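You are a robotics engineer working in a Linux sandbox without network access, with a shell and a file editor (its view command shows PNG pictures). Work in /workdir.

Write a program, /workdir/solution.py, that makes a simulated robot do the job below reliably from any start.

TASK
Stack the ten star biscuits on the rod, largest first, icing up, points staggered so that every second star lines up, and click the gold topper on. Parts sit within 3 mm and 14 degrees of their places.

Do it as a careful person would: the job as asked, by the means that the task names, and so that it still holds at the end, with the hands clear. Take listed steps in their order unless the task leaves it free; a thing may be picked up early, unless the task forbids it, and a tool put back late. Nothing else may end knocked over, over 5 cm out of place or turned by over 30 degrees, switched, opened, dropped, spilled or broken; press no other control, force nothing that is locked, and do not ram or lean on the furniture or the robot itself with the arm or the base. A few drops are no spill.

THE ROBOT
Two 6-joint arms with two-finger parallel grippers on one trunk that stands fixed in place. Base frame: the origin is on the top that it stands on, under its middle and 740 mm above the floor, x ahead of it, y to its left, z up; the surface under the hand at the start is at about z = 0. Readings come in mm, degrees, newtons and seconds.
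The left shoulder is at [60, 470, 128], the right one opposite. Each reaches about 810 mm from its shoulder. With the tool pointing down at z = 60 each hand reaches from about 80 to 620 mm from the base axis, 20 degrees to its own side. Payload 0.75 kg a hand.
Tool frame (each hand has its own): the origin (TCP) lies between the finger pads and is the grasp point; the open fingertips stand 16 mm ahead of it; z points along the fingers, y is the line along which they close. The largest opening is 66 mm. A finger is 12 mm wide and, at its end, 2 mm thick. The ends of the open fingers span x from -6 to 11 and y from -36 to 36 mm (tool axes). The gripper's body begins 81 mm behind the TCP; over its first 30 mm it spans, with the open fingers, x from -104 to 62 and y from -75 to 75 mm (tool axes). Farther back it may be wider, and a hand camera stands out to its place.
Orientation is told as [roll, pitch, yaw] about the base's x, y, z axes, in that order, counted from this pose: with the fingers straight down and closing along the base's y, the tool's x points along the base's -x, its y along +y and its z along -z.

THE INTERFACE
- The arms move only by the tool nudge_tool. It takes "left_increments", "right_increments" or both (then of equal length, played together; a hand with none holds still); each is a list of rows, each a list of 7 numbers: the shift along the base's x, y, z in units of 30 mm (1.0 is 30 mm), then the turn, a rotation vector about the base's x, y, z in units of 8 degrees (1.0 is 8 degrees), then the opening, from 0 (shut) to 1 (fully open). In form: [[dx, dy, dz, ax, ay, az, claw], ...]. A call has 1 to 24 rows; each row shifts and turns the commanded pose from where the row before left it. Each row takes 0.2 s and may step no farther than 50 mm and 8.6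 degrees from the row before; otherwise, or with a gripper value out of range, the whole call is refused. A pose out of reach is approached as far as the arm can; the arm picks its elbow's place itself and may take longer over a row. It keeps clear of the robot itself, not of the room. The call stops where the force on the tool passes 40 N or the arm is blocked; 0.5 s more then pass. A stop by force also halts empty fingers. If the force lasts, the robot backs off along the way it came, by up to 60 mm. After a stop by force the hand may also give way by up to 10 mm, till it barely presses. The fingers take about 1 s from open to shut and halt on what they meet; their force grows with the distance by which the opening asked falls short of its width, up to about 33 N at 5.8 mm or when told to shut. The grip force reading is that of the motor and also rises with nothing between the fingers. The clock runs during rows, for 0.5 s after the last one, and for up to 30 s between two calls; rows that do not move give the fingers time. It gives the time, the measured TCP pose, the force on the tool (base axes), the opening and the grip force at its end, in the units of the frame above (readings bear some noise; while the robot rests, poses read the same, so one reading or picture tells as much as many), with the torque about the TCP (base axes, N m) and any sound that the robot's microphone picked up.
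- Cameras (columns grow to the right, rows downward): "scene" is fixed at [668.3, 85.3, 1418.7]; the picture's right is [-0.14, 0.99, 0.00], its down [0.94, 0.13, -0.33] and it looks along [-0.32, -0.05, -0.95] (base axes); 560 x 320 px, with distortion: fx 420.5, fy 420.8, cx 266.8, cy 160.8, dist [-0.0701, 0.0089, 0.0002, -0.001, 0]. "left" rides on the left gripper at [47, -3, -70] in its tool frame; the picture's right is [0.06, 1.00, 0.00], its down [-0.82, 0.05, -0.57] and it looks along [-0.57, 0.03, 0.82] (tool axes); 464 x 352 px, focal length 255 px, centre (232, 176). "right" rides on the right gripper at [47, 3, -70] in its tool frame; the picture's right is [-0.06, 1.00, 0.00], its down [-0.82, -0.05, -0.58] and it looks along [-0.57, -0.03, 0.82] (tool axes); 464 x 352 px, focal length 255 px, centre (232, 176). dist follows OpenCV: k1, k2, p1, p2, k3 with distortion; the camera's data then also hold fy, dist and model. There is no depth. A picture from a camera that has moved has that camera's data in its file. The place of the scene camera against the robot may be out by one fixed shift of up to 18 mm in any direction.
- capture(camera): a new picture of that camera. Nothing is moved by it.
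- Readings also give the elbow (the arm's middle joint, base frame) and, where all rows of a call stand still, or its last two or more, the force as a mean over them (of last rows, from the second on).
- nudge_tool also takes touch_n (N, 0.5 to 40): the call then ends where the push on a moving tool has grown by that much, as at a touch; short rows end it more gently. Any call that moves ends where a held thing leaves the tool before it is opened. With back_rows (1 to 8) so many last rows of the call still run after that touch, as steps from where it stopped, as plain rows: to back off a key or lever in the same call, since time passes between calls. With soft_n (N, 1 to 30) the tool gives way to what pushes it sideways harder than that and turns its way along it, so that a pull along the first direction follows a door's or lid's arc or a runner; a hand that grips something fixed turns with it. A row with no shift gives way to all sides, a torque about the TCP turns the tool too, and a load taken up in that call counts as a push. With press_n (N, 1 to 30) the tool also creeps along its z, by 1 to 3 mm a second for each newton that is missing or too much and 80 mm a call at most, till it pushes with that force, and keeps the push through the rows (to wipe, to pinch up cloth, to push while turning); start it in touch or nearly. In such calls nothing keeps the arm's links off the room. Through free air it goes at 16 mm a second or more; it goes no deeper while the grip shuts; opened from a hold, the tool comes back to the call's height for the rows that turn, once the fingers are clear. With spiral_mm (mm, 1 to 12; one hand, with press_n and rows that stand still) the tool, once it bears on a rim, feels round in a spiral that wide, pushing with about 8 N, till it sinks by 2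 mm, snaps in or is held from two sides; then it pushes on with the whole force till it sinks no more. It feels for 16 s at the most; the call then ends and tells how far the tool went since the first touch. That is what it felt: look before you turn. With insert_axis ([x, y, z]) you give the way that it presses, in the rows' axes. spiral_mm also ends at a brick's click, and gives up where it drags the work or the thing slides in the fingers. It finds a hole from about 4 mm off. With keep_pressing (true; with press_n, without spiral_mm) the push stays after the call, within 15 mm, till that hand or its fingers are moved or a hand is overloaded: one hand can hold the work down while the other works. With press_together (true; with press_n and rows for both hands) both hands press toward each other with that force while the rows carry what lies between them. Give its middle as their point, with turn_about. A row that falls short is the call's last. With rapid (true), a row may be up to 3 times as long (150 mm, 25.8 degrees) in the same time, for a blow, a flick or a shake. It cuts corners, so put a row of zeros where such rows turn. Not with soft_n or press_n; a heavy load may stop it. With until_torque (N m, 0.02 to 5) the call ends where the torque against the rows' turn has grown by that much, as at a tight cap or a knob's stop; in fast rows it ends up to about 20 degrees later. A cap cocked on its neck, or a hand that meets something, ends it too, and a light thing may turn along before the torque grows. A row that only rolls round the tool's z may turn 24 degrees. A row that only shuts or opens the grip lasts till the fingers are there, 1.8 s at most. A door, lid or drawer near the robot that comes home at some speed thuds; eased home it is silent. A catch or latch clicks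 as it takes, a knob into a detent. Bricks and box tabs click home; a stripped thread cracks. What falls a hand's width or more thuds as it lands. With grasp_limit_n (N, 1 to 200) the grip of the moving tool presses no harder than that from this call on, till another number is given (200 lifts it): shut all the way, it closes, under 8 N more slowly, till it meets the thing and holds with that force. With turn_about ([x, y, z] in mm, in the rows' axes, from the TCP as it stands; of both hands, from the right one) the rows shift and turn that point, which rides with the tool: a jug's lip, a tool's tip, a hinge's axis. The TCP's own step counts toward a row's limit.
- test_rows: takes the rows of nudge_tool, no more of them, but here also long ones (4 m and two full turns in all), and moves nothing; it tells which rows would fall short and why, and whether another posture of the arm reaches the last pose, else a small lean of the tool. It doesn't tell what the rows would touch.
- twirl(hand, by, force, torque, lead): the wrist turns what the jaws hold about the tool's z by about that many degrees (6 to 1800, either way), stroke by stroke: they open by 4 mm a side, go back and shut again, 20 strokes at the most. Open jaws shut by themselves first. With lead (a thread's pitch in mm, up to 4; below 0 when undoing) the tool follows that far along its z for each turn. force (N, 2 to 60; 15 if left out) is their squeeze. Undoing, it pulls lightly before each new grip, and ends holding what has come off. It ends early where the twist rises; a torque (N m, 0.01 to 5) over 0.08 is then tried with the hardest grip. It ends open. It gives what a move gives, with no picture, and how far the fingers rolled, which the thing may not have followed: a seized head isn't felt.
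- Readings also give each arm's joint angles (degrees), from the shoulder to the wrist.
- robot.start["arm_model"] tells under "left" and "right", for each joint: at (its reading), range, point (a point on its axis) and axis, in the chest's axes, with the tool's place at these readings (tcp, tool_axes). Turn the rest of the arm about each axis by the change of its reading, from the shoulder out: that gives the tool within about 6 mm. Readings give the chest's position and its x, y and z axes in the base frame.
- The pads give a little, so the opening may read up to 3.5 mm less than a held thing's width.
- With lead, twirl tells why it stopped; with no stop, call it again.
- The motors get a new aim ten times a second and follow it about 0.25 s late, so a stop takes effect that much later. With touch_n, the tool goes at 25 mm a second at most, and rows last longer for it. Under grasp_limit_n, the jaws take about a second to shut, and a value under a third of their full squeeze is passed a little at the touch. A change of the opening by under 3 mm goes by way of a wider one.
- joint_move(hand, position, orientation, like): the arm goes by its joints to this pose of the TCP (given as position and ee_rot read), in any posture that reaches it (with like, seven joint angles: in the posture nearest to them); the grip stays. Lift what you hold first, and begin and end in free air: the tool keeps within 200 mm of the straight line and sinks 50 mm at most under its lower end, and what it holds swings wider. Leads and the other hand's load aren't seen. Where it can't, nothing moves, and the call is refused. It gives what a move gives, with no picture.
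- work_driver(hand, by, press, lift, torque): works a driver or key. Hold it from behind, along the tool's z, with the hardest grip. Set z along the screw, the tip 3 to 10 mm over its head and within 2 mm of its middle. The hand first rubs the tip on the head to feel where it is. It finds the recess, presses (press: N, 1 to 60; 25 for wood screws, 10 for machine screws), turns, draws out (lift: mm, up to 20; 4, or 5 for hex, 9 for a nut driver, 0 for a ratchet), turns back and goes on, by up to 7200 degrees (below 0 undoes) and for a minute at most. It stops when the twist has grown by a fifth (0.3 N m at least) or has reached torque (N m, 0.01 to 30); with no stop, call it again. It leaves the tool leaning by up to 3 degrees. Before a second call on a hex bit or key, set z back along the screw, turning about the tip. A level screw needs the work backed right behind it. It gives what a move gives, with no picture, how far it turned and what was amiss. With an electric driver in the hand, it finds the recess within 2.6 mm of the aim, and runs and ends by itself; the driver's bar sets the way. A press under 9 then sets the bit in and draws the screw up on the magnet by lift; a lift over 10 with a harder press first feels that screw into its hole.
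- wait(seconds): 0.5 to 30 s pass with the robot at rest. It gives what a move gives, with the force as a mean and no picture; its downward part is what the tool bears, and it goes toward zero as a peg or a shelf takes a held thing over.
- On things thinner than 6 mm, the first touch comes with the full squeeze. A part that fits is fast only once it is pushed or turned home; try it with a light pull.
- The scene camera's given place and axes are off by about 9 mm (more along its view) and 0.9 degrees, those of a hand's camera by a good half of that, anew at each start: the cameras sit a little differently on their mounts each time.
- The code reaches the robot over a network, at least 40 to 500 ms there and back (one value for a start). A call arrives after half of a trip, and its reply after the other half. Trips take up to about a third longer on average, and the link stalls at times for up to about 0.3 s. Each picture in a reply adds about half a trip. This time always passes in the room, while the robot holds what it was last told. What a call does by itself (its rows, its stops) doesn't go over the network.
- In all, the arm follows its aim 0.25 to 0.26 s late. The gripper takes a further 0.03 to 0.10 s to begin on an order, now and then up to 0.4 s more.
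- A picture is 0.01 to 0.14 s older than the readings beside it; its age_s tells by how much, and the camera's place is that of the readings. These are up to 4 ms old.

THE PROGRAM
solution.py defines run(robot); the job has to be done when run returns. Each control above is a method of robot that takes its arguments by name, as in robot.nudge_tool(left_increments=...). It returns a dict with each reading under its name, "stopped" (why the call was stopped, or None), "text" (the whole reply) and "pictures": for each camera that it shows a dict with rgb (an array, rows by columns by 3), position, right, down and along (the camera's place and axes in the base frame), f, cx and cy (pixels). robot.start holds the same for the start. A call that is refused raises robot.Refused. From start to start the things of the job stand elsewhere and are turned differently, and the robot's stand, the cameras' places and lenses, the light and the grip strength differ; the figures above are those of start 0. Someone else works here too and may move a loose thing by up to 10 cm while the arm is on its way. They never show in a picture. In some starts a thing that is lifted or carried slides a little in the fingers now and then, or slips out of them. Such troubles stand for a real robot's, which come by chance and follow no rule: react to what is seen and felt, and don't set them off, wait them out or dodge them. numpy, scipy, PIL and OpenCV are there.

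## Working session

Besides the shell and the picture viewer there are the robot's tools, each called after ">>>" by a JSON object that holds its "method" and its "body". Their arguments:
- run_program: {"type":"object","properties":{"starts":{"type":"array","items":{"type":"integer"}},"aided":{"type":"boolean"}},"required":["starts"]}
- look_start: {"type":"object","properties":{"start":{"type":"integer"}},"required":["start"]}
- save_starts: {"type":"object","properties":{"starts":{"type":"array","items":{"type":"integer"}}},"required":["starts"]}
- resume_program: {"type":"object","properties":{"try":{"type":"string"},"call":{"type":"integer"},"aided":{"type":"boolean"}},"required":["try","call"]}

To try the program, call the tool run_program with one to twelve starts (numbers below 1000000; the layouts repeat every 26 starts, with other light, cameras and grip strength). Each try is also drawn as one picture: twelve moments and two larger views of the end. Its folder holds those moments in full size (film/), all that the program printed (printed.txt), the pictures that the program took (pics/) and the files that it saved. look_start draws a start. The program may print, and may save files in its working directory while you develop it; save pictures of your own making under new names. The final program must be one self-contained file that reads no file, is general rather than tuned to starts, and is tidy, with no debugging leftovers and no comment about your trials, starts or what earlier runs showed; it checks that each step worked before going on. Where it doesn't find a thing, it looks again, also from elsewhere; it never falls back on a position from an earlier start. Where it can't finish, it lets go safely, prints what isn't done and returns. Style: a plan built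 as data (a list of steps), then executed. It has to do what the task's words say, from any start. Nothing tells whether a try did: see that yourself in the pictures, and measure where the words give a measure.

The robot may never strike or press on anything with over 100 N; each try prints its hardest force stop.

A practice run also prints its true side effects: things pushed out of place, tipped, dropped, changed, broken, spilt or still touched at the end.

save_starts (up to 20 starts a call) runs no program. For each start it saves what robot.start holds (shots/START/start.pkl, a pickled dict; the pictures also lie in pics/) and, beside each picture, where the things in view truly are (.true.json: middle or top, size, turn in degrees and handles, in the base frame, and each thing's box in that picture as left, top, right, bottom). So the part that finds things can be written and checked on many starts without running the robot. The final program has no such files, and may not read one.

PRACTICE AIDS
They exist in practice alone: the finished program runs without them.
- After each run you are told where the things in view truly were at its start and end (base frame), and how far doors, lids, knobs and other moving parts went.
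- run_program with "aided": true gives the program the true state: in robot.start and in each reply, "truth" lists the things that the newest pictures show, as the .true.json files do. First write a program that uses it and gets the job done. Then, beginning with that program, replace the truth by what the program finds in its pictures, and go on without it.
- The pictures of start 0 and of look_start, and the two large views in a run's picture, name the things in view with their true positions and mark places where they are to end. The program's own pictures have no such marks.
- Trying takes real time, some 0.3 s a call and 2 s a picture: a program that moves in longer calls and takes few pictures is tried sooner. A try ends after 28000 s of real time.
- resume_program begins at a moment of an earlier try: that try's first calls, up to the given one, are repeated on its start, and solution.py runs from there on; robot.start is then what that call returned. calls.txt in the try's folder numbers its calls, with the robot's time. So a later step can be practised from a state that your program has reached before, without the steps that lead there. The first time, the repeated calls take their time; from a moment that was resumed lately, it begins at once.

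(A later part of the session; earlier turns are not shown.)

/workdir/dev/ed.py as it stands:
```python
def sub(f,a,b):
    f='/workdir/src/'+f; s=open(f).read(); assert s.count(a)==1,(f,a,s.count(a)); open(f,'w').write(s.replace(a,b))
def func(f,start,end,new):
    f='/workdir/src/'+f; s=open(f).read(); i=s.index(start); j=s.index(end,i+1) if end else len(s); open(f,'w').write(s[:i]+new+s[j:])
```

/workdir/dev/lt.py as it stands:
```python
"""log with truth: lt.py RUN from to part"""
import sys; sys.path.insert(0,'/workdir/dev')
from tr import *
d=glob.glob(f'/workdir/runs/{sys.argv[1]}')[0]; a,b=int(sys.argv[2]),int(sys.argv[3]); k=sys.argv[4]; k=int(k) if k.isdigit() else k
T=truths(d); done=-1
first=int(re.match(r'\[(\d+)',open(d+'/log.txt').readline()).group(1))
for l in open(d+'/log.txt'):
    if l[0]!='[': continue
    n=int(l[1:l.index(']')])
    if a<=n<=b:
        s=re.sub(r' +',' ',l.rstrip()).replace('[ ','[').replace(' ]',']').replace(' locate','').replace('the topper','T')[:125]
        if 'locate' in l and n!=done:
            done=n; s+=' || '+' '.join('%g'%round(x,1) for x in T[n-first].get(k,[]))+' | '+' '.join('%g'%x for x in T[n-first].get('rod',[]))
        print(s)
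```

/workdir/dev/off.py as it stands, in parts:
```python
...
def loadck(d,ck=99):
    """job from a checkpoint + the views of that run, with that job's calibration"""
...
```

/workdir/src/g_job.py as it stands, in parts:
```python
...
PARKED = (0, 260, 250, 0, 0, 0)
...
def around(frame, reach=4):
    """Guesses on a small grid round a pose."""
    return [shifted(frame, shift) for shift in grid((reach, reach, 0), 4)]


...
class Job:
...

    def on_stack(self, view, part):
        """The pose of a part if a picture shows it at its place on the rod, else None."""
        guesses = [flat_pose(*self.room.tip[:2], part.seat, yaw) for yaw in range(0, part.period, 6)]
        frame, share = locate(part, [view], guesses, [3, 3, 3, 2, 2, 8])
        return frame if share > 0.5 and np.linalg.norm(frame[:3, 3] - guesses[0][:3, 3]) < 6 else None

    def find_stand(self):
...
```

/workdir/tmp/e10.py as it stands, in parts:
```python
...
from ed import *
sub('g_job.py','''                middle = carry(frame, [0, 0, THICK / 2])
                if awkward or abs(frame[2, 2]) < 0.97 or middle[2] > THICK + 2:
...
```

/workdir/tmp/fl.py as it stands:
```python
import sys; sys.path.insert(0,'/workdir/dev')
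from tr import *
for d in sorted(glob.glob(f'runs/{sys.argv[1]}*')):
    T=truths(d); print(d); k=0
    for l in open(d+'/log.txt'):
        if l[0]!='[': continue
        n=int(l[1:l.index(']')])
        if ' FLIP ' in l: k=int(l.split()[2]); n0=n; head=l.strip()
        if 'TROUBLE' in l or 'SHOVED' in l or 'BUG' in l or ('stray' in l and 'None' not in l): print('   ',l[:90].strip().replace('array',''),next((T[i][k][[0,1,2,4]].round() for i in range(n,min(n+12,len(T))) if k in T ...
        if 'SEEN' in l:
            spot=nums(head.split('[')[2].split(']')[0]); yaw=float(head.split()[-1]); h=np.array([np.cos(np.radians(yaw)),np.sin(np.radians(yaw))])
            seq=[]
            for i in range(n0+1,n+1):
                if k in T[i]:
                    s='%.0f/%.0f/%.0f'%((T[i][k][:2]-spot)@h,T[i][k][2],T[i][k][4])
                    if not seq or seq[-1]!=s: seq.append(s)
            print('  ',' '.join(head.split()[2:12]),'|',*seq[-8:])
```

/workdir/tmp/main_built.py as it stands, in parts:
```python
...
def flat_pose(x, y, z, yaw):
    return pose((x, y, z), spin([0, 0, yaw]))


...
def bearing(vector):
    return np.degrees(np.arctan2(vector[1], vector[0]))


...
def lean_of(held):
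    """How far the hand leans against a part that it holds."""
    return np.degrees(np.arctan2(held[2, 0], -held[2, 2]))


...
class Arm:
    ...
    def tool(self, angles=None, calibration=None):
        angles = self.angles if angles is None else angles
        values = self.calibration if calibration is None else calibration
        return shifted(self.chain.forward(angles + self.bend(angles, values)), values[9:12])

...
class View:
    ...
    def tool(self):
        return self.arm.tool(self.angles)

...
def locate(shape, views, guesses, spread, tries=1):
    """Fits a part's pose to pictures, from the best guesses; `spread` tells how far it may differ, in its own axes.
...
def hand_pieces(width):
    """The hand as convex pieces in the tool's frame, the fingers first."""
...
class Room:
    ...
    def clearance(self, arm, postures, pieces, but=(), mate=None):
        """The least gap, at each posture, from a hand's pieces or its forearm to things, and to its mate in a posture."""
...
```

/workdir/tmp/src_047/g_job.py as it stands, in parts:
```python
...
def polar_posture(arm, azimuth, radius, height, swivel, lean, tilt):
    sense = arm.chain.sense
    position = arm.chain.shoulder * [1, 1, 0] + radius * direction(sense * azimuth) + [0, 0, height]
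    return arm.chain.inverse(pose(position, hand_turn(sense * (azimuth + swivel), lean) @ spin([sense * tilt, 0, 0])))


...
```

```bash
cd /workdir && python tmp/fl.py 053 | grep -v 'nowhere' | cut -c1-170; python dev/lt.py 053_start14 120 196 0 | cut -c1-190 | grep -v 'centre\|plunge' | tail -48
```

```text
runs/053_start11
   0 right x up rel 27 - - - - | 309/55/101 312/54/109 316/52/117 316/52/118 324/46/131 327/36/146 327/30/154 329/6/180
    [96]   stray star 1 4 (([ 333., -325.,   11.]), 177) [ 329. -329.    6.  180.]
   0 right x down rel 27 - - - - | 378/65/80 378/63/72 377/62/68 380/55/53 380/44/37 380/43/36 382/37/29 383/6/0
    [131] TROUBLE star 1 lay upside down [ 383. -360.    6.    0.]
    [302] TROUBLE star 4 is not where it was [260.  40.  28.   0.]
   3 right x up rel 29 - - - - | 544/55/93 544/54/93 547/51/94 539/55/94 528/51/94 520/51/95 525/51/90 524/43/90
    [338]   stray star 4 2 (([529., -50.,  36.]), 93) [524. -50.  43.  90.]
    [344] SHOVED star 4 [558. -50.   0.] [574. -48.   6.   0.]
    [344] TROUBLE star 4 did not lie flat and free [574. -48.   6.   0.]
runs/053_start12
   0 right x up rel 27 - - - - | 152/65/95 141/64/104 133/63/112 132/62/113 119/54/130 110/43/144 103/38/150 94/6/180
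    [90]   stray star 1 2 (([  96., -201.,    9.]), 177) [  94. -207.    6.  180.]
   0 right x down rel 27 - - - - | 159/65/87 150/65/81 142/63/70 141/63/69 125/56/53 115/43/36 110/37/29 107/6/0
    [122] TROUBLE star 1 lay upside down [ 107. -198.    6.    0.]
   4 left x up rel 36 - - - - | 150/80/92 149/48/91 149/47/91 149/42/90 152/42/94 161/42/106 168/40/117 176/6/180
    [337]   stray star 5 2 (([168., 329.,   9.]), 176) [176. 336.   6. 180.]
   4 left x down rel 31 - - - - | 147/79/86 148/48/88 148/47/87 149/40/88 153/40/81 157/39/73 162/38/65 182/6/0
    [366] TROUBLE star 5 lay upside down [182. 318.   6.   0.]
runs/053_start13
   0 right x up rel 26 - - - - | 259/65/99 268/64/107 275/62/114 276/61/115 288/54/130 295/41/146 298/36/152 301/6/180
    [96]   stray star 1 4 (([ 289., -322.,   15.]), 170) [ 301. -323.    6.  180.]
   0 right x down rel 28 - - - - | 211/65/86 219/65/78 228/63/70 228/63/69 239/54/51 248/42/34 253/35/28 257/6/0
    [130] TROUBLE star 1 lay upside down [ 257. -277.    6.    0.]
   5 right x up rel 17 - - - - | 111/138/69 101/76/79 101/42/78 100/36/77 100/35/88 100/36/103 101/6/180
    [393]   stray star 6 2 (([ 101., -226.,   17.]), 173) [ 101. -233.    6.  180.]
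   5 left x down rel 31 - - - - | 125/80/98 123/41/95 123/36/95 128/37/94 131/36/94 133/35/89 132/35/90 112/29/90
    [422] TROUBLE star 6 lay upside down [112.  35.  29.  90.]
    [429]   stray star 6 2 (([107.,  32.,  31.]), 91) [112.  35.  29.  90.]
    [435] SHOVED star 6 [124.  48.   0.] [127.  66.   6.   0.]
    [435] TROUBLE star 6 did not lie flat and free [127.  66.   6.   0.]
    [574] TROUBLE no arm reaches star 10 [237. -64.  88.   0.]
runs/053_start14
    [76] TROUBLE the right arm was stopped: stopped in row 4 (right hand): the held thing left [ 246. -335.   56.  112.]
   0 right x up rel 27 - - - - | 235/66/93 235/65/93 235/59/93 242/59/100 248/58/107 246/56/112 252/46/123 271/6/180
    [87]   stray star 1 2 (([ 280., -325.,   10.]), 178) [ 271. -320.    6.  180.]
   0 right x down rel 27 - - - - | 250/65/81 256/64/74 265/61/64 276/54/51 284/43/37 284/43/36 291/36/28 294/6/0
    [126] TROUBLE star 1 lay upside down [ 294. -326.    6.    0.]
    [192] TROUBLE star 1 does not show on the stack [263. -35.  28.   0.]
    [206]   stray star 1 4 (([265., -33.,  29.]), 1) [263. -35.  28.   0.]
    [212]   stray star 1 6 (([264., -34.,  29.]), 1) [263. -35.  28.   0.]
    [218]   stray star 1 8 (([264., -33.,  29.]), 1) [263. -35.  28.   0.]
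    [223]   stray star 1 10 (([264., -32.,  29.]), 1) [263. -35.  28.   0.]
    [234]   stray star 1 12 (([265., -33.,  28.]), 1) [263. -35.  28.   0.]
    [239]   stray star 1 12 (([263., -33.,  28.]), 2) [263. -35.  28.   0.]
    [250]   stray star 1 12 (([264., -32.,  27.]), 2) [263. -35.  28.   0.]
    [256]   stray star 1 12 (([264., -33.,  28.]), 2) [263. -35.  28.   0.]
    [261]   stray star 1 12 (([264., -33.,  28.]), 2) [263. -35.  28.   0.]
    [266]   stray star 1 12 (([264., -33.,  28.]), 2) [263. -35.  28.   0.]
    [272]   stray star 1 12 (([263., -32.,  28.]), 1) [263. -35.  28.   0.]
    [278]   stray star 1 12 (([264., -32.,  28.]), 1) [263. -35.  28.   0.]
    [284]   stray star 1 12 (([265., -34.,  29.]), 1) [263. -35.  28.   0.]
    [289]   stray star 1 12 (([265., -34.,  28.]), 1) [263. -35.  28.   0.]
    [295]   stray star 1 12 (([264., -33.,  29.]), 1) [263. -35.  28.   0.]
    [305]   stray star 1 12 (([265., -35.,  28.]), 2) [263. -35.  28.   0.]
    [309]   stray star 1 12 (([264., -34.,  28.]), 1) [263. -35.  28.   0.]
    [314]   stray star 1 12 (([263., -33.,  28.]), 2) [263. -35.  28.   0.]
    [320]   stray star 1 12 (([264., -34.,  28.]), 2) [263. -35.  28.   0.]
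    [325]   stray star 1 12 (([265., -33.,  29.]), 1) [263. -35.  28.   0.]
    [336]   stray star 1 4 (([264., -33.,  29.]), 1) [263. -35.  28.   0.]
    [342]   stray star 1 6 (([264., -34.,  28.]), 1) [263. -35.  28.   0.]
    [348]   stray star 1 8 (([264., -34.,  29.]), 3) [263. -35.  28.   0.]
    [353]   stray star 1 10 (([264., -34.,  29.]), 1) [263. -35.  28.   0.]
    [364]   stray star 1 12 (([265., -33.,  29.]), 1) [263. -35.  28.   0.]
    [380]   stray star 1 12 (([264., -33.,  29.]), 4) [263. -35.  28.   0.]
    [386]   stray star 1 12 (([264., -33.,  28.]), 1) [263. -35.  28.   0.]
    [391]   stray star 1 12 (([264., -34.,  28.]), 1) [263. -35.  28.   0.]
    [396]   stray star 1 12 (([264., -33.,  28.]), 1) [263. -35.  28.   0.]
    [402]   stray star 1 12 (([265., -32.,  29.]), 1) [263. -35.  28.   0.]
    [408]   stray star 1 12 (([265., -33.,  28.]), 2) [263. -35.  28.   0.]
    [414]   stray star 1 12 (([265., -33.,  30.]), 1) [263. -35.  28.   0.]
    [419]   stray star 1 12 (([264., -33.,  30.]), 1) [263. -35.  28.   0.]
    [425]   stray star 1 12 (([264., -33.,  30.]), 1) [263. -35.  28.   0.]
    [435]   stray star 1 12 (([264., -34.,  29.]), 1) [263. -35.  28.   0.]
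    [439]   stray star 1 12 (([264., -34.,  30.]), 1) [263. -35.  28.   0.]
    [444]   stray star 1 12 (([264., -33.,  27.]), 1) [263. -35.  28.   0.]
    [450]   stray star 1 12 (([264., -34.,  28.]), 2) [263. -35.  28.   0.]
    [455]   stray star 1 12 (([264., -34.,  28.]), 2) [263. -35.  28.   0.]
    [466]   stray star 1 4 (([264., -32.,  28.]), 1) [263. -35.  28.   0.]
    [472]   stray star 1 6 (([265., -35.,  29.]), 2) [263. -35.  28.   0.]
    [478]   stray star 1 8 (([264., -34.,  30.]), 0) [263. -35.  28.   0.]
    [483]   stray star 1 10 (([264., -33.,  29.]), 2) [263. -35.  28.   0.]
    [494]   stray star 1 12 (([264., -34.,  29.]), 3) [263. -35.  28.   0.]
    [510]   stray star 1 12 (([265., -34.,  28.]), 3) [263. -35.  28.   0.]
    [516]   stray star 1 12 (([264., -33.,  28.]), 1) [263. -35.  28.   0.]
    [521]   stray star 1 12 (([264., -33.,  28.]), 2) [263. -35.  28.   0.]
    [526]   stray star 1 12 (([264., -33.,  28.]), 1) [263. -35.  28.   0.]
    [532]   stray star 1 12 (([264., -33.,  29.]), 1) [263. -35.  28.   0.]
    [538]   stray star 1 12 (([264., -32.,  28.]), 2) [263. -35.  28.   0.]
    [544]   stray star 1 12 (([265., -34.,  28.]), 1) [263. -35.  28.   0.]
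    [549]   stray star 1 12 (([264., -33.,  28.]), 1) [263. -35.  28.   0.]
    [555]   stray star 1 12 (([265., -34.,  29.]), 1) [263. -35.  28.   0.]
    [565]   stray star 1 12 (([264., -34.,  29.]), 1) [263. -35.  28.   0.]
    [569]   stray star 1 12 (([264., -34.,  29.]), 1) [263. -35.  28.   0.]
    [574]   stray star 1 12 (([263., -34.,  29.]), 1) [263. -35.  28.   0.]
    [580]   stray star 1 12 (([265., -34.,  28.]), 1) [263. -35.  28.   0.]
    [585]   stray star 1 12 (([263., -34.,  29.]), 3) [263. -35.  28.   0.]
    [596]   stray star 1 4 (([265., -34.,  30.]), 2) [263. -35.  28.   0.]
    [602]   stray star 1 6 (([264., -33.,  30.]), 2) [263. -35.  28.   0.]
    [608]   stray star 1 8 (([265., -33.,  30.]), 3) [263. -35.  28.   0.]
    [613]   stray star 1 10 (([265., -34.,  30.]), 2) [263. -35.  28.   0.]
    [624]   stray star 1 12 (([264., -32.,  28.]), 3) [263. -35.  28.   0.]
    [640]   stray star 1 12 (([264., -33.,  28.]), 3) [263. -35.  28.   0.]
    [646]   stray star 1 12 (([264., -33.,  28.]), 2) [263. -35.  28.   0.]
    [651]   stray star 1 12 (([264., -33.,  27.]), 1) [263. -35.  28.   0.]
    [656]   stray star 1 12 (([264., -32.,  27.]), 1) [263. -35.  28.   0.]
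    [662]   stray star 1 12 (([264., -33.,  28.]), 2) [263. -35.  28.   0.]
    [668]   stray star 1 12 (([263., -31.,  27.]), 2) [263. -35.  28.   0.]
    [674]   stray star 1 12 (([264., -32.,  29.]), 1) [263. -35.  28.   0.]
    [679]   stray star 1 12 (([264., -32.,  29.]), 1) [263. -35.  28.   0.]
    [685]   stray star 1 12 (([264., -32.,  29.]), 2) [263. -35.  28.   0.]
    [690]   stray star 1 12 (([264., -33.,  30.]), 1) [263. -35.  28.   0.]
    [695]   stray star 1 12 (([265., -32.,  29.]), 2) [263. -35.  28.   0.]
    [699]   stray star 1 12 (([265., -33.,  29.]), 1) [263. -35.  28.   0.]
    [704]   stray star 1 12 (([265., -34.,  27.]), 2) [263. -35.  28.   0.]
    [710]   stray star 1 12 (([264., -33.,  28.]), 2) [263. -35.  28.   0.]
    [715]   stray star 1 12 (([264., -33.,  28.]), 0) [263. -35.  28.   0.]
    [726]   stray star 1 4 (([264., -33.,  29.]), 2) [263. -35.  28.   0.]
    [732]   stray star 1 6 (([264., -33.,  28.]), 2) [263. -35.  28.   0.]
    [738]   stray star 1 8 (([264., -34.,  29.]), 2) [263. -35.  28.   0.]
    [743]   stray star 1 10 (([264., -33.,  28.]), 2) [263. -35.  28.   0.]
    [754]   stray star 1 12 (([264., -33.,  28.]), 3) [263. -35.  28.   0.]
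    [759]   stray star 1 12 (([264., -34.,  28.]), 2) [263. -35.  28.   0.]
    [770]   stray star 1 12 (([264., -34.,  29.]), 3) [263. -35.  28.   0.]
    [776]   stray star 1 12 (([263., -33.,  28.]), 2) [263. -35.  28.   0.]
    [781]   stray star 1 12 (([264., -34.,  28.]), 1) [263. -35.  28.   0.]
    [786]   stray star 1 12 (([264., -33.,  28.]), 1) [263. -35.  28.   0.]
    [792]   stray star 1 12 (([264., -32.,  28.]), 2) [263. -35.  28.   0.]
    [798]   stray star 1 12 (([265., -33.,  28.]), 1) [263. -35.  28.   0.]
    [804]   stray star 1 12 (([266., -34.,  29.]), 1) [263. -35.  28.   0.]
    [809]   stray star 1 12 (([265., -34.,  28.]), 1) [263. -35.  28.   0.]
    [815]   stray star 1 12 (([264., -33.,  29.]), 2) [263. -35.  28.   0.]
    [820]   stray star 1 12 (([264., -33.,  30.]), 2) [263. -35.  28.   0.]
    [825]   stray star 1 12 (([265., -34.,  28.]), 1) [263. -35.  28.   0.]
    [829]   stray star 1 12 (([264., -33.,  28.]), 2) [263. -35.  28.   0.]
    [834]   stray star 1 12 (([264., -33.,  29.]), 2) [263. -35.  28.   0.]
    [840]   stray star 1 12 (([265., -34.,  28.]), 2) [263. -35.  28.   0.]
    [845]   stray star 1 12 (([265., -33.,  28.]), 1) [263. -35.  28.   0.]
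    [856]   stray star 1 4 (([264., -32.,  29.]), 1) [263. -35.  28.   0.]
    [862]   stray star 1 6 (([264., -33.,  29.]), 2) [263. -35.  28.   0.]
    [868]   stray star 1 8 (([263., -33.,  28.]), 1) [263. -35.  28.   0.]
    [873]   stray star 1 10 (([264., -33.,  28.]), 1) [263. -35.  28.   0.]
    [884]   stray star 1 12 (([263., -34.,  30.]), 4) [263. -35.  28.   0.]
    [889]   stray star 1 12 (([264., -34.,  28.]), 2) [263. -35.  28.   0.]
    [900]   stray star 1 12 (([264., -33.,  28.]), 2) [263. -35.  28.   0.]
    [906]   stray star 1 12 (([263., -33.,  28.]), 3) [263. -35.  28.   0.]
    [911]   stray star 1 12 (([264., -34.,  28.]), 3) [263. -35.  28.   0.]
    [916]   stray star 1 12 (([263., -33.,  28.]), 2) [263. -35.  28.   0.]
    [922]   stray star 1 12 (([264., -32.,  27.]), 3) [263. -35.  28.   0.]
    [928]   stray star 1 12 (([264., -32.,  29.]), 3) [263. -35.  28.   0.]
    [934]   stray star 1 12 (([264., -33.,  29.]), 2) [263. -35.  28.   0.]
    [939]   stray star 1 12 (([264., -33.,  29.]), 2) [263. -35.  28.   0.]
    [945]   stray star 1 12 (([264., -33.,  29.]), 1) [263. -35.  28.   0.]
    [950]   stray star 1 12 (([265., -33.,  29.]), 1) [263. -35.  28.   0.]
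    [955]   stray star 1 12 (([264., -34.,  28.]), 2) [263. -35.  28.   0.]
    [959]   stray star 1 12 (([263., -34.,  28.]), 2) [263. -35.  28.   0.]
    [964]   stray star 1 12 (([265., -33.,  27.]), 1) [263. -35.  28.   0.]
    [970]   stray star 1 12 (([265., -33.,  28.]), 1) [263. -35.  28.   0.]
    [975]   stray star 1 12 (([265., -34.,  28.]), 1) [263. -35.  28.   0.]
    [986]   stray star 1 4 (([265., -34.,  29.]), 1) [263. -35.  28.   0.]
    [992]   stray star 1 6 (([265., -33.,  29.]), 1) [263. -35.  28.   0.]
    [998]   stray star 1 8 (([265., -33.,  28.]), 1) [263. -35.  28.   0.]
    [1003]   stray star 1 10 (([265., -33.,  29.]), 1) [263. -35.  28.   0.]
    [1014]   stray star 1 12 (([265., -34.,  28.]), 2) [263. -35.  28.   0.]
    [1030]   stray star 1 12 (([263., -33.,  28.]), 3) [263. -35.  28.   0.]
    [1036]   stray star 1 12 (([263., -33.,  29.]), 4) [263. -35.  28.   0.]
    [1041]   stray star 1 12 (([263., -33.,  28.]), 2) [263. -35.  28.   0.]
    [1046]   stray star 1 12 (([263., -32.,  27.]), 4) [263. -35.  28.   0.]
    [1052]   stray star 1 12 (([264., -32.,  28.]), 1) [263. -35.  28.   0.]
    [1058]   stray star 1 12 (([263., -32.,  27.]), 4) [263. -35.  28.   0.]
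    [1064]   stray star 1 12 (([264., -33.,  29.]), 2) [263. -35.  28.   0.]
    [1069]   stray star 1 12 (([264., -33.,  30.]), 1) [263. -35.  28.   0.]
    [1075]   stray star 1 12 (([264., -33.,  29.]), 1) [263. -35.  28.   0.]
    [1080]   stray star 1 12 (([264., -33.,  29.]), 1) [263. -35.  28.   0.]
    [1085]   stray star 1 12 (([264., -34.,  29.]), 2) [263. -35.  28.   0.]
    [1089]   stray star 1 12 (([264., -34.,  29.]), 1) [263. -35.  28.   0.]
    [1094]   stray star 1 12 (([264., -34.,  29.]), 2) [263. -35.  28.   0.]
    [1100]   stray star 1 12 (([265., -34.,  28.]), 3) [263. -35.  28.   0.]
    [1105]   stray star 1 12 (([264., -33.,  28.]), 2) [263. -35.  28.   0.]
    [1116]   stray star 1 4 (([264., -32.,  29.]), 2) [263. -35.  28.   0.]
    [1122]   stray star 1 6 (([265., -33.,  29.]), 1) [263. -35.  28.   0.]
    [1128]   stray star 1 8 (([264., -33.,  29.]), 2) [263. -35.  28.   0.]
    [1133]   stray star 1 10 (([264., -33.,  30.]), 1) [263. -35.  28.   0.]
    [1149]   stray star 1 12 (([263., -33.,  28.]), 2) [263. -35.  28.   0.]
    [1160]   stray star 1 12 (([264., -34.,  29.]), 2) [263. -35.  28.   0.]
    [1166]   stray star 1 12 (([263., -33.,  28.]), 2) [263. -35.  28.   0.]
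    [1171]   stray star 1 12 (([263., -33.,  28.]), 2) [263. -35.  28.   0.]
    [1176]   stray star 1 12 (([263., -32.,  27.]), 1) [263. -35.  28.   0.]
    [1182]   stray star 1 12 (([264., -32.,  28.]), 1) [263. -35.  28.   0.]
    [1188]   stray star 1 12 (([263., -32.,  27.]), 2) [263. -35.  28.   0.]
    [1194]   stray star 1 12 (([265., -33.,  30.]), 2) [263. -35.  28.   0.]
    [1199]   stray star 1 12 (([265., -33.,  29.]), 0) [263. -35.  28.   0.]
    [1205]   stray star 1 12 (([265., -34.,  29.]), 1) [263. -35.  28.   0.]
    [1215]   stray star 1 12 (([265., -34.,  29.]), 1) [263. -35.  28.   0.]
< truncated lines 196-200 >
....   0.]
    [1252]   stray star 1 6 (([264., -34.,  30.]), 1) [263. -35.  28.   0.]
    [1258]   stray star 1 8 (([264., -33.,  29.]), 0) [263. -35.  28.   0.]
    [1263]   stray star 1 10 (([263., -33.,  29.]), 0) [263. -35.  28.   0.]
    [1274]   stray star 1 12 (([264., -33.,  28.]), 3) [263. -35.  28.   0.]
    [1279]   stray star 1 12 (([264., -34.,  27.]), 2) [263. -35.  28.   0.]
    [1290]   stray star 1 12 (([264., -33.,  28.]), 2) [263. -35.  28.   0.]
    [1296]   stray star 1 12 (([264., -33.,  27.]), 2) [263. -35.  28.   0.]
    [1301]   stray star 1 12 (([264., -34.,  27.]), 2) [263. -35.  28.   0.]
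    [1306]   stray star 1 12 (([264., -34.,  28.]), 2) [263. -35.  28.   0.]
    [1312]   stray star 1 12 (([264., -32.,  28.]), 2) [263. -35.  28.   0.]
    [1318]   stray star 1 12 (([264., -32.,  28.]), 3) [263. -35.  28.   0.]
    [1324]   stray star 1 12 (([264., -33.,  29.]), 1) [263. -35.  28.   0.]
    [1329]   stray star 1 12 (([264., -33.,  29.]), 1) [263. -35.  28.   0.]
    [1335]   stray star 1 12 (([264., -33.,  29.]), 1) [263. -35.  28.   0.]
    [1340]   stray star 1 12 (([264., -33.,  30.]), 1) [263. -35.  28.   0.]
    [1345]   stray star 1 12 (([265., -34.,  29.]), 1) [263. -35.  28.   0.]
    [1349]   stray star 1 12 (([263., -34.,  30.]), 3) [263. -35.  28.   0.]
    [1354]   stray star 1 12 (([264., -34.,  28.]), 2) [263. -35.  28.   0.]
    [1360]   stray star 1 12 (([265., -34.,  28.]), 2) [263. -35.  28.   0.]
    [1365]   stray star 1 12 (([265., -33.,  27.]), 2) [263. -35.  28.   0.]
    [1376]   stray star 1 4 (([265., -33.,  28.]), 2) [263. -35.  28.   0.]
    [1382]   stray star 1 6 (([264., -33.,  28.]), 3) [263. -35.  28.   0.]
    [1388]   stray star 1 8 (([264., -33.,  29.]), 2) [263. -35.  28.   0.]
    [1393]   stray star 1 10 (([265., -33.,  29.]), 1) [263. -35.  28.   0.]
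    [1404]   stray star 1 12 (([265., -34.,  28.]), 4) [263. -35.  28.   0.]
    [1409]   stray star 1 12 (([265., -33.,  27.]), 1) [263. -35.  28.   0.]
    [1420]   stray star 1 12 (([264., -32.,  28.]), 1) [263. -35.  28.   0.]
    [1426]   stray star 1 12 (([263., -32.,  28.]), 1) [263. -35.  28.   0.]
    [1431]   stray star 1 12 (([265., -33.,  28.]), 1) [263. -35.  28.   0.]
    [1436]   stray star 1 12 (([264., -32.,  28.]), 2) [263. -35.  28.   0.]
    [1442]   stray star 1 12 (([264., -32.,  28.]), 0) [263. -35.  28.   0.]
    [1448]   stray star 1 12 (([264., -32.,  27.]), 1) [263. -35.  28.   0.]
    [1454]   stray star 1 12 (([265., -33.,  29.]), 2) [263. -35.  28.   0.]
    [1459]   stray star 1 12 (([264., -33.,  29.]), 2) [263. -35.  28.   0.]
    [1465]   stray star 1 12 (([264., -33.,  29.]), 1) [263. -35.  28.   0.]
    [1470]   stray star 1 12 (([264., -33.,  29.]), 2) [263. -35.  28.   0.]
    [1475]   stray star 1 12 (([264., -33.,  29.]), 1) [263. -35.  28.   0.]
    [1479]   stray star 1 12 (([265., -34.,  28.]), 1) [263. -35.  28.   0.]
    [1484]   stray star 1 12 (([264., -34.,  28.]), 2) [263. -35.  28.   0.]
    [1490]   stray star 1 12 (([263., -33.,  27.]), 2) [263. -35.  28.   0.]
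    [1495]   stray star 1 12 (([264., -33.,  28.]), 3) [263. -35.  28.   0.]
    [1506]   stray star 1 4 (([264., -34.,  29.]), 1) [263. -35.  28.   0.]
    [1512]   stray star 1 6 (([264., -34.,  29.]), 1) [263. -35.  28.   0.]
    [1518]   stray star 1 8 (([263., -33.,  29.]), 2) [263. -35.  28.   0.]
    [1523]   stray star 1 10 (([263., -34.,  29.]), 1) [263. -35.  28.   0.]
    [1534]   stray star 1 12 (([264., -33.,  28.]), 3) [263. -35.  28.   0.]
    [1550]   stray star 1 12 (([263., -33.,  28.]), 2) [263. -35.  28.   0.]
    [1556]   stray star 1 12 (([264., -33.,  28.]), 1) [263. -35.  28.   0.]
    [1561]   stray star 1 12 (([264., -33.,  28.]), 0) [263. -35.  28.   0.]
    [1566]   stray star 1 12 (([264., -33.,  28.]), 1) [263. -35.  28.   0.]
    [1572]   stray star 1 12 (([264., -32.,  29.]), 2) [263. -35.  28.   0.]
    [1578]   stray star 1 12 (([264., -32.,  28.]), 1) [263. -35.  28.   0.]
    [1584]   stray star 1 12 (([265., -33.,  29.]), 0) [263. -35.  28.   0.]
    [1589]   stray star 1 12 (([264., -33.,  29.]), 1) [263. -35.  28.   0.]
    [1595]   stray star 1 12 (([264., -33.,  29.]), 2) [263. -35.  28.   0.]
    [1605]   stray star 1 12 (([264., -35.,  29.]), 2) [263. -35.  28.   0.]
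    [1609]   stray star 1 12 (([263., -34.,  29.]), 2) [263. -35.  28.   0.]
    [1614]   stray star 1 12 (([264., -34.,  29.]), 1) [263. -35.  28.   0.]
    [1620]   stray star 1 12 (([264., -34.,  28.]), 1) [263. -35.  28.   0.]
    [1625]   stray star 1 12 (([264., -34.,  28.]), 2) [263. -35.  28.   0.]
    [1636]   stray star 1 4 (([264., -33.,  29.]), 3) [263. -35.  28.   0.]
    [1642]   stray star 1 6 (([265., -33.,  29.]), 2) [263. -35.  28.   0.]
    [1648]   stray star 1 8 (([265., -33.,  29.]), 2) [263. -35.  28.   0.]
    [1653]   stray star 1 10 (([265., -34.,  28.]), 2) [263. -35.  28.   0.]
    [1664]   stray star 1 12 (([265., -33.,  29.]), 3) [263. -35.  28.   0.]
    [1680]   stray star 1 12 (([263., -34.,  28.]), 2) [263. -35.  28.   0.]
    [1686]   stray star 1 12 (([264., -34.,  28.]), 1) [263. -35.  28.   0.]
    [1691]   stray star 1 12 (([263., -33.,  28.]), 2) [263. -35.  28.   0.]
    [1696]   stray star 1 12 (([264., -32.,  27.]), 3) [263. -35.  28.   0.]
    [1702]   stray star 1 12 (([264., -31.,  27.]), 1) [263. -35.  28.   0.]
    [1708]   stray star 1 12 (([264., -32.,  27.]), 3) [263. -35.  28.   0.]
    [1714]   stray star 1 12 (([265., -33.,  28.]), 1) [263. -35.  28.   0.]
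    [1719]   stray star 1 12 (([265., -34.,  28.]), 1) [263. -35.  28.   0.]
    [1725]   stray star 1 12 (([264., -33.,  29.]), 1) [263. -35.  28.   0.]
    [1730]   stray star 1 12 (([265., -33.,  29.]), 1) [263. -35.  28.   0.]
    [1735]   stray star 1 12 (([264., -33.,  29.]), 1) [263. -35.  28.   0.]
    [1739]   stray star 1 12 (([264., -34.,  29.]), 1) [263. -35.  28.   0.]
    [1744]   stray star 1 12 (([264., -34.,  28.]), 1) [263. -35.  28.   0.]
    [1750]   stray star 1 12 (([264., -34.,  28.]), 1) [263. -35.  28.   0.]
    [1755]   stray star 1 12 (([264., -34.,  28.]), 1) [263. -35.  28.   0.]
runs/053_start15
   0 right x up rel 27 - - - - | 123/65/94 131/65/102 139/63/110 145/60/118 156/52/132 164/41/146 169/35/153 176/6/180
    [96]   stray star 1 2 (([ 173., -234.,   13.]), 178) [ 176. -245.    6.  180.]
   0 right x down rel 28 - - - - | 242/65/81 237/64/73 233/61/64 233/60/63 227/54/51 222/42/35 221/35/27 222/6/0
    [128] TROUBLE star 1 lay upside down [ 222. -246.    6.    0.]
   7 right x up rel 17 - - - - | 385/33/74 386/28/74 393/27/90 394/27/90 403/28/110 398/26/111 408/8/175 407/6/180
    [475]   stray star 8 6 (([ 416., -240.,   10.]), 177) [ 407. -242.    6.  180.]
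    [497] TROUBLE the right arm was stopped: stopped in row 7 (right hand): the held thing lef [ 360. -197.    6.  180.]
   7 right x down rel 15 - - - - | 385/38/110 385/34/110 393/32/108 394/32/108 402/32/95 405/32/90 413/32/74 360/6/180
    [502] TROUBLE star 8 lay upside down [ 360. -197.    6.  180.]
    [521]   stray star 8 8 (([ 369., -197.,    7.]), 178) [ 360. -197.    6.  180.]
    [544] TROUBLE the right arm was stopped: stopped in row 2 (right hand): the held thing lef [ 374. -203.    6.    0.]
   7 right x down rel 19 - - - - | 352/35/106 353/30/106 360/30/101 360/30/100 365/29/89 366/29/87 375/28/62 374/6/0
    [549] TROUBLE star 8 lay upside down [ 374. -203.    6.    0.]
runs/053_start16
    [74] TROUBLE the right arm was stopped: stopped in row 7 (right hand): the held thing left [ 300. -290.   14.    9.]
   0 right x up rel 27 - - - - | 361/138/72 366/92/92 365/68/91 364/67/91 367/60/90 374/59/97 300/14/9
    [89]   stray star 1 4 (([ 298., -291.,   20.]), 14) [ 300. -290.   14.    9.]
    [93] TROUBLE star 1 is not where it was [ 300. -290.   14.    9.]
    [109]   stray star 1 6 (([ 297., -291.,   17.]), 7) [ 300. -290.   14.    9.]
    [113] TROUBLE star 1 is not where it was [ 300. -290.   16.   10.]
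    [129]   stray star 1 6 (([ 297., -290.,   17.]), 11) [ 300. -290.   14.    9.]
    [136] SHOVED star 1 [ 350. -321.    0.] [ 329. -305.    6.    0.]
    [136] TROUBLE star 1 did not lie flat and free [ 329. -305.    6.    0.]
   8 right x up rel 18 - - - - | 407/60/71 415/47/72 414/45/72 415/38/73 416/32/73 415/31/72 417/26/73 396/6/0
    [604] TROUBLE the left arm has no clear way [290. -25. 124.   0.]
    [604] TROUBLE the left arm has no clear way [290. -25. 124.   0.]
    [604] TROUBLE the left arm has no clear way [290. -25. 124.   0.]
    [604] TROUBLE the left arm has no clear way [290. -25. 124.   0.]
    [604] TROUBLE the left arm has no clear way [290. -25. 124.   0.]
    [604] TROUBLE the left arm has no clear way [290. -25. 124.   0.]
    [604] TROUBLE the left arm has no clear way [290. -25. 124.   0.]
    [604] TROUBLE the left arm has no clear way [290. -25. 124.   0.]
    [604] TROUBLE the left arm has no clear way [290. -25. 124.   0.]
    [604] TROUBLE the left arm has no clear way [290. -25. 124.   0.]
    [604] TROUBLE the left arm has no clear way [290. -25. 124.   0.]
    [604] TROUBLE the left arm has no clear way [290. -25. 124.   0.]
    [604] TROUBLE the left arm has no clear way [290. -25. 124.   0.]
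    [604] TROUBLE the left arm has no clear way [290. -25. 124.   0.]
runs/053_start17
   0 right x up rel 28 - - - - | 242/59/100 249/57/109 256/55/115 257/55/117 268/47/132 274/37/146 280/32/153 283/6/180
    [91]   stray star 1 2 (([ 291., -368.,   13.]), 174) [ 283. -362.    6.  180.]
   0 right x down rel 28 - - - - | 377/56/87 378/56/80 377/54/72 377/53/65 377/52/63 377/45/48 376/36/34 383/6/0
    [124] TROUBLE star 1 lay upside down [ 383. -370.    6.    0.]
   9 right x up rel 18 - - - - | 369/60/69 368/23/69 368/23/67 368/23/66 371/23/68 371/23/64 374/23/64 366/6/0
runs/053_start9
   0 right x up rel 27 - - - - | 222/65/96 232/65/104 239/63/111 240/63/111 252/54/129 258/42/145 265/36/152 269/6/180
    [90]   stray star 1 2 (([ 254., -273.,   10.]), 179) [ 269. -272.    6.  180.]
   0 right x down rel 28 - - - - | 252/65/83 258/64/76 268/62/67 269/62/67 282/54/51 290/42/35 295/36/28 297/6/0
    [124] TROUBLE star 1 lay upside down [ 297. -281.    6.    0.]
   1 left x up rel 29 - - - - | 174/93/97 173/63/96 173/62/96 174/55/96 180/54/101 187/53/109 193/51/117 220/6/180
    [227]   stray star 2 2 (([212., 245.,  12.]), 174) [220. 254.   6. 180.]
   1 right x down rel 43 - - - - | 502/78/76 504/60/72 503/62/72 501/51/71 503/51/71 503/50/69 501/50/68 500/6/0
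    [259] TROUBLE star 2 lay upside down [500.  72.   6.   0.]
    [269] TROUBLE star 2 is not where it was [519.  32.   6.   0.]
[134] star 1 [294.4 -324.7 1. -0.1 0.7 137.2] 1.00 in hand [-1.9 -3.6 -70.6 -0.7 13.7 0.3] w 65.8 || 294.2 -326.4 6 -7 0 | 268 -31 77 8 0
[135] glide z=44.3 err [0.6 1.6 0.2 -0.2 -0.4 0.3] F [3.2 0.6 4.7]
[136] star 1 [294.7 -324.9 0.6 -0.1 0.6 137.2] 1.00 in hand [8.6 3.8 -46.7 2.9 12.2 -0.4] w 65.8 || 294.2 -326.4 6 -7 0 | 268 -31 77 8 0
[138] star 1 [294.9 -324.9 0.6 -0. 0.6 137.2] 0.96 in hand [8.4 0.5 -38.1 1.5 13.2 -0.2] w 65.8 || 294.2 -326.4 6 -7 0 | 268 -31 77 8 0
[145] glide z=27.9 err [0.4 1.1 -0.1 0.1 -0.2 -0.4] F [11.3 2.2 -2.4]
[146] star 1 [295.4 -326.5 0.7 0.1 0.8 135.9] 1.00 in hand [15.5 -0.3 -28. 0.4 2.6 -0.8] w 65.9 || 294.2 -327.3 6 -8 0 | 268 -31 77 8 0
[147] glide z=25.0 err [1.7 0.2 1.6 -0. -0.2 0.3] F [0.4 0.8 15.1]
[148] glide z=25.0 err [4.4 -0. -0.8 0. -0.6 0.2] F [-12.8 1.3 10.6]
[149] star 1 [296.1 -327.1 0.4 0.1 0.7 136.1] 1.00 in hand [16.2 0. -24.7 0.4 3.1 -0.1] w 66.2 || 295.2 -328.3 6 -8 0 | 268 -31 77 8 0
[150] grip 0.0 -> 65.1 32.0
[151] glide z=68.7 err [-3.8 1.4 -3.3 -0.2 0.7 0.3] F [-1.7 0. -9.5]
[152] star 1 [298.3 -331.2 41.9 -0.2 0.3 136.4] 0.88 in hand [16.3 0. -24.5 0.5 2.7 0.] w 65.1 || 296.2 -332.3 48 -8 0 | 268 -31 77 8 0
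[154] star 1 [304.5 -2.2 203.3 -1.9 0.6 119.9] 1.00 in hand [15.8 0.1 -24.3 0.6 2.4 0.2] w 65.1 || 301.5 -3 210 -24 2 | 268 -31 77 8 0
[156] star 1 [222.3 -39.9 229. 0.4 -1.2 119.7] 1.00 in hand [15.9 0. -24.4 0.5 2.5 0.] w 65.1 || 218.5 -42 234 -24 2 | 268 -31 77 8 0
[156] rod [271.05 -30.01 153.98] share [1. 0.93]
[157] glide z=193.3 err [-1.2 0.7 -6.2 0.8 0.5 -0.4] F [1.7 2. 5.8]
[158] star 1 [270.7 -32.6 163.7 0.6 -0.7 119.6] 1.00 in hand [15.9 0. -24.4 0.5 2.5 0.] w 65.1 || 267.5 -34 170 -24 1 | 268 -31 77 8 0
[158] rod [269.58 -28.62 153.] share [0.6]
[158] LINEUP [270.63 -30.24 153.98] 0
[168] star 1 [271.3 -30.6 151.7 0.8 -0.6 119.1] 1.00 in hand [15.9 0.1 -24.4 0.5 2.6 0.1] w 65.1 || 268.6 -31.9 158 -25 1 | 268 -31 77 8 0
[170] star 1 [270.9 -30.8 150.6 1.8 0.2 119.] 1.00 in hand [16.2 0. -23.9 0.5 1.2 0.] w 65.1 || 267.6 -32.9 157 -25 2 | 268 -31 77 8 0
[172] star 1 [270.8 -30.6 147.2 1.8 0.5 118.8] 0.97 in hand [16.2 0.1 -23.8 0.6 0.9 0.1] w 65.1 || 268.6 -31.9 153 -25 2 | 268 -31 77 8 0
[172] PROBE star 1 right True
[173] glide z=150.7 err [-1.2 0.3 -2.4 0.1 -0.1 -0.4] F [4. 4.3 6.]
[174] star 1 [270.5 -30.6 124.6 0.1 0.1 119.6] 0.90 in hand [16.3 0.1 -23.8 0.5 1. 0.1] w 65.0 || 267.5 -32 131 -24 0 | 268 -31 77 8 0
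[175] glide z=128.7 err [-1.2 0.7 -1.9 0.1 0.2 -0.6] F [5.1 5.5 7.3]
[176] star 1 [270.1 -30.7 103.3 -0. -0. 119.4] 0.86 in hand [16.4 0. -23.8 0.4 0.8 0.] w 65.1 || 267.6 -31.9 109 -25 1 | 268 -31 77 8 0
[177] glide z=107.8 err [0.1 2.1 -2.1 0.3 0. 0.1] F [5.9 8.1 7.3]
[178] star 1 [267.9 -29.8 83.5 2.8 2.2 120.1] 0.93 in hand [17.2 0.1 -22.4 0.6 -2.8 -0.1] w 65.6 || 265.5 -32 89 -24 3 | 266 -31 77 9 0
[179] glide z=87.9 err [-1.1 2.6 -1.6 0.7 -0.1 0.] F [-2.8 -6.3 1.3]
[180] star 1 [267.9 -30.7 63.4 0.5 0.9 120.] 0.86 in hand [17.4 0.1 -22.1 0.4 -3.6 -0.1] w 65.6 || 265.5 -32 69 -24 1 | 266 -31 77 9 0
[181] glide z=68.3 err [-1.3 3.4 -3.6 0.3 0.3 0.5] F [6.4 6.3 6.2]
[182] star 1 [267.3 -31.4 41.7 0.1 0.3 120.5] 0.95 in hand [17.5 0.1 -21.9 0.4 -4.1 -0.1] w 65.6 || 265.5 -32.1 48 -23 0 | 266 -32 77 9 0
[183] glide z=50.1 err [-1.6 4.2 -4.4 0.5 0.5 0.2] F [4.7 4.9 6.6]
[184] star 1 [266.9 -32.1 22.7 -0.3 0.4 120.2] 0.95 in hand [17.6 0.1 -21.8 0.4 -4.5 -0.2] w 65.6 || 265.5 -33 29 -24 0 | 265 -32 77 9 0
[185] grip 66.0 -> 66.0 0.4
[186] glide z=46.5 err [0.2 3.3 -0. 0.1 0.2 0.3] F [2.4 4.5 7.3]
[187] glide z=49.7 err [-2.3 3. -3.3 0.6 0.2 0.2] F [-9.2 -9.4 3.5]
[188] glide z=59.7 err [0.9 1. -0.2 0.5 0.1 -0.] F [-1.6 -2. -8.1]
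[189] star 1 [264.6 -34. 21.9 -0. 0.6 120.1] 0.88 in hand [1.5 1.6 -41.9 0. 23.6 -0.] w 65.9 || 262.5 -35 28 -24 0 | 263 -35 77 10 0
[190] glide z=75.6 err [0.6 0.5 0.1 0.1 0. 0.] F [-1.8 -2.5 -8.2]
[191] glide z=105.9 err [2.2 1. 0.7 0.2 -0.1 0.4] F [-2.5 -0.4 -8.3]
[192] star 1 [264.3 -33.7 21.9 -0.2 0.5 48.] 0.98 in hand [10.8 -0.5 -97.3 0.1 23.8 -73.9] w 65.9 || 262.5 -35 28 -24 0 | 263 -35 77 10 0
[192] TROUBLE star 1 does not show on the stack
[193] glide z=122.5 err [-0.4 -1. 0.7 0.1 0.1 -0.1] F [-2.9 -0.9 -8.5]
[194] glide z=153.4 err [0.1 -2.2 2.2 -0.4 -0.3 -0.2] F [-2.3 0. -8.3]
[195] grip 0.0 -> 0.0 23.3
[196] grip 0.0 -> 0.0 23.1
```

```bash
cd /workdir && cat > tmp/e12.py <<'EOF'
import sys; sys.path.insert(0,'/workdir/dev')
from ed import *
sub('g_job.py','''        guesses = [flat_pose(*self.room.tip[:2], part.seat, yaw) for yaw in range(0, part.period, 6)]
        frame, share = locate(part, [view], guesses, [3, 3, 3, 2, 2, 8])
        return frame if share > 0.5 and np.linalg.norm(frame[:3, 3] - guesses[0][:3, 3]) < 6 else None
''','''        guesses = [guess for yaw in range(0, star.period, 6)
                   for guess in around(flat_pose(*self.room.tip[:2], star.seat, yaw), 8)]
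        frame, share = locate(star, [view], guesses, [3, 3, 3, 2, 2, 8])
        aside = np.linalg.norm(frame[:2, 3] - self.room.tip[:2])
        return frame if share > 0.5 and aside < 0.8 * NOTCH_RADIUS[star.k] and abs(frame[2, 3] - star.seat) < 6 else None
''')
sub('g_job.py','''    def on_stack(self, view, part):
        """The pose of a part if''','''    def on_stack(self, view, star):
        """The pose of a star if''')
EOF
python tmp/e12.py; python dev/lt.py 053_start13 568 590 9 | cut -c1-150 | grep -v 'centre\|plunge\|glide' | head; python dev/lt.py 053_start16 596 604 top | cut -c1-170 | head -12
cat > tmp/g4.py <<'EOF'
import sys; sys.path.insert(0,'/workdir/dev')
from off import *
from main import *
job,views=loadck('053_start16')
arm=job.arms[0]; P=polar_posture(arm,*PARKED)
for a in job.arms: print(a.side,a.angles,a.tool()[:3,3],lean_of(np.linalg.inv(a.tool())),bearing(-a.tool()[:3,0]),a.width)
pieces=hand_pieces(66)
print(job.room.tip,job.room.clearance(arm,[arm.angles,P],pieces,mate=arm.mate.angles),job.room.clearance(arm,[arm.angles,P],pieces))
print(job.room.clearance(arm,np.linspace(arm.angles,P,20),pieces,mate=arm.mate.angles).round())
print(job.room.clearance(arm,np.linspace(arm.angles,P,20),pieces).round())
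EOF
python tmp/g4.py
```

```text
[569] star 9 [237.3 -62.9 123.3 -0.2 -0.1 -40.1] 0.85 in hand [12.5 0. -19.2 -0.1 -9.5 -0.2] w 29.6 || 419.8 19.8 6 46 0 | 238 -64 77 -73 0
[571] grip 43.6 -> 43.5 0.1
[574] star 9 [237.1 -62.7 119.1 -0.3 -0.5 32.6] 0.78 in hand [31.9 0.6 -79.5 -0. -9.7 72.9] w 43.5 || 419.8 19.8 6 46 0 | 238 -64 77 -73 0
[574] === step 12 stack [9]
[574] TROUBLE no arm reaches star 10
[577] star 10 [236.7 -62.7 130. 0. 0. 0.] 0.00 in hand [-144.9 161. -80.4 -0.8 -0.7 -45.1] w 66.1 || 419.8 19.8 6 46 0 | 238 -64 77 -73 0
[579] star 10 [238.2 -65.8 124.7 -0.1 0.5 20.9] 0.42 in hand [71.5 185.9 -117.1 -1.3 -2.2 -54.6] w 66.1 || 419.8 19.8 6 46 0 | 238 -64 77 -73 0
[579] choose star 10 right [417.84 21.22 0. 0. 0. 46.4] lean 18 cost 0.1
[581] star 10 [416.5 20.7 0.2 0.1 -0.2 46.1] 0.83 in hand [19.3 1.7 -62.5 1.1 -7.3 -0.3] w 66.1 || 419.8 19.8 6 46 0 | 238 -64 77 -73 0
[583] star 10 [416.3 20.7 0.1 0.1 -0.2 46.1] 0.87 in hand [10.1 -0.9 -43.5 -0.3 -5. 0.3] w 38.9 || 419.8 19.8 6 46 0 | 238 -64 77 -73 0
[596] T [289.9 -26.8 146. -0.7 0.2 -60.] 1.00 in hand [8.5 -0.3 -37.5 -0.6 -7.7 0.2] w 65.8 || 290 -25 166 120 1 | 290 -25 77 -94 0
[597] plunge 12.2 err [-0.1 -0.7 -8.3 -0.4 -0.6 -0.1] F [3.8 -9.8 18.2]
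[598] T [289.9 -27. 145.9 -0.3 0.3 -60.] 1.00 in hand [8.4 -0.3 -37.6 -0.7 -7.2 0.2] w 65.8 || 290 -25 166 120 1 | 290 -25 77 -94 0
[599] plunge 13.8 err [-0.1 -0.7 -8.5 -0.4 -0.1 -0.] F [-3.2 4.6 8.3]
[600] T [289.9 -27. 145.8 -0.3 0.3 -60.] 0.98 in hand [8.4 -0.3 -37.6 -0.6 -7.2 0.3] w 65.8 || 290 -25 166 120 1 | 290 -25 77 -94 0
[601] grip 40.0 -> 40.2 0.0
[602] glide z=200.3 err [-1.8 0.4 -4.7 0.1 0.8 0.1] F [-8.1 18.8 -7.7]
[603] glide z=238.9 err [1.8 0.3 3. 0.1 -0.3 0.] F [-0.4 2.1 -8.5]
[604] T [290.7 -26.8 145. 0. -0.2 -56.7] 0.97 in hand [85.3 -5.4 -125.7 1.1 10.4 -86.8] w 65.8 || 290 -25 166 120 0 | 290 -25 77 -94 0
[604] === step 14 withdraw []
[604] TROUBLE the left arm has no clear way
[604] TROUBLE the left arm has no clear way
left [65.43 24.6  54.64 -1.92 85.23  6.01] [283.06 -12.62 241.95] 8.852733044748094 -60.34909015304314 40.2
right [ 85.39  -2.88  95.86 -30.17  67.9   62.6 ] [194.29 -73.38 252.8 ] 31.24471290069718 30.627989907286583 65.8
[290.8  -27.1  154.34] [ -7.59 194.66] [ 33.67 194.66]
[ -8.   8.  40.  70. 101. 131. 156. 157. 161. 190. 216. 234. 251. 235. 220. 213. 217. 220. 212. 195.]
[ 34.  40.  45.  70. 101. 131. 156. 157. 161. 190. 216. 234. 251. 235. 220. 213. 217. 220. 212. 195.]
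```

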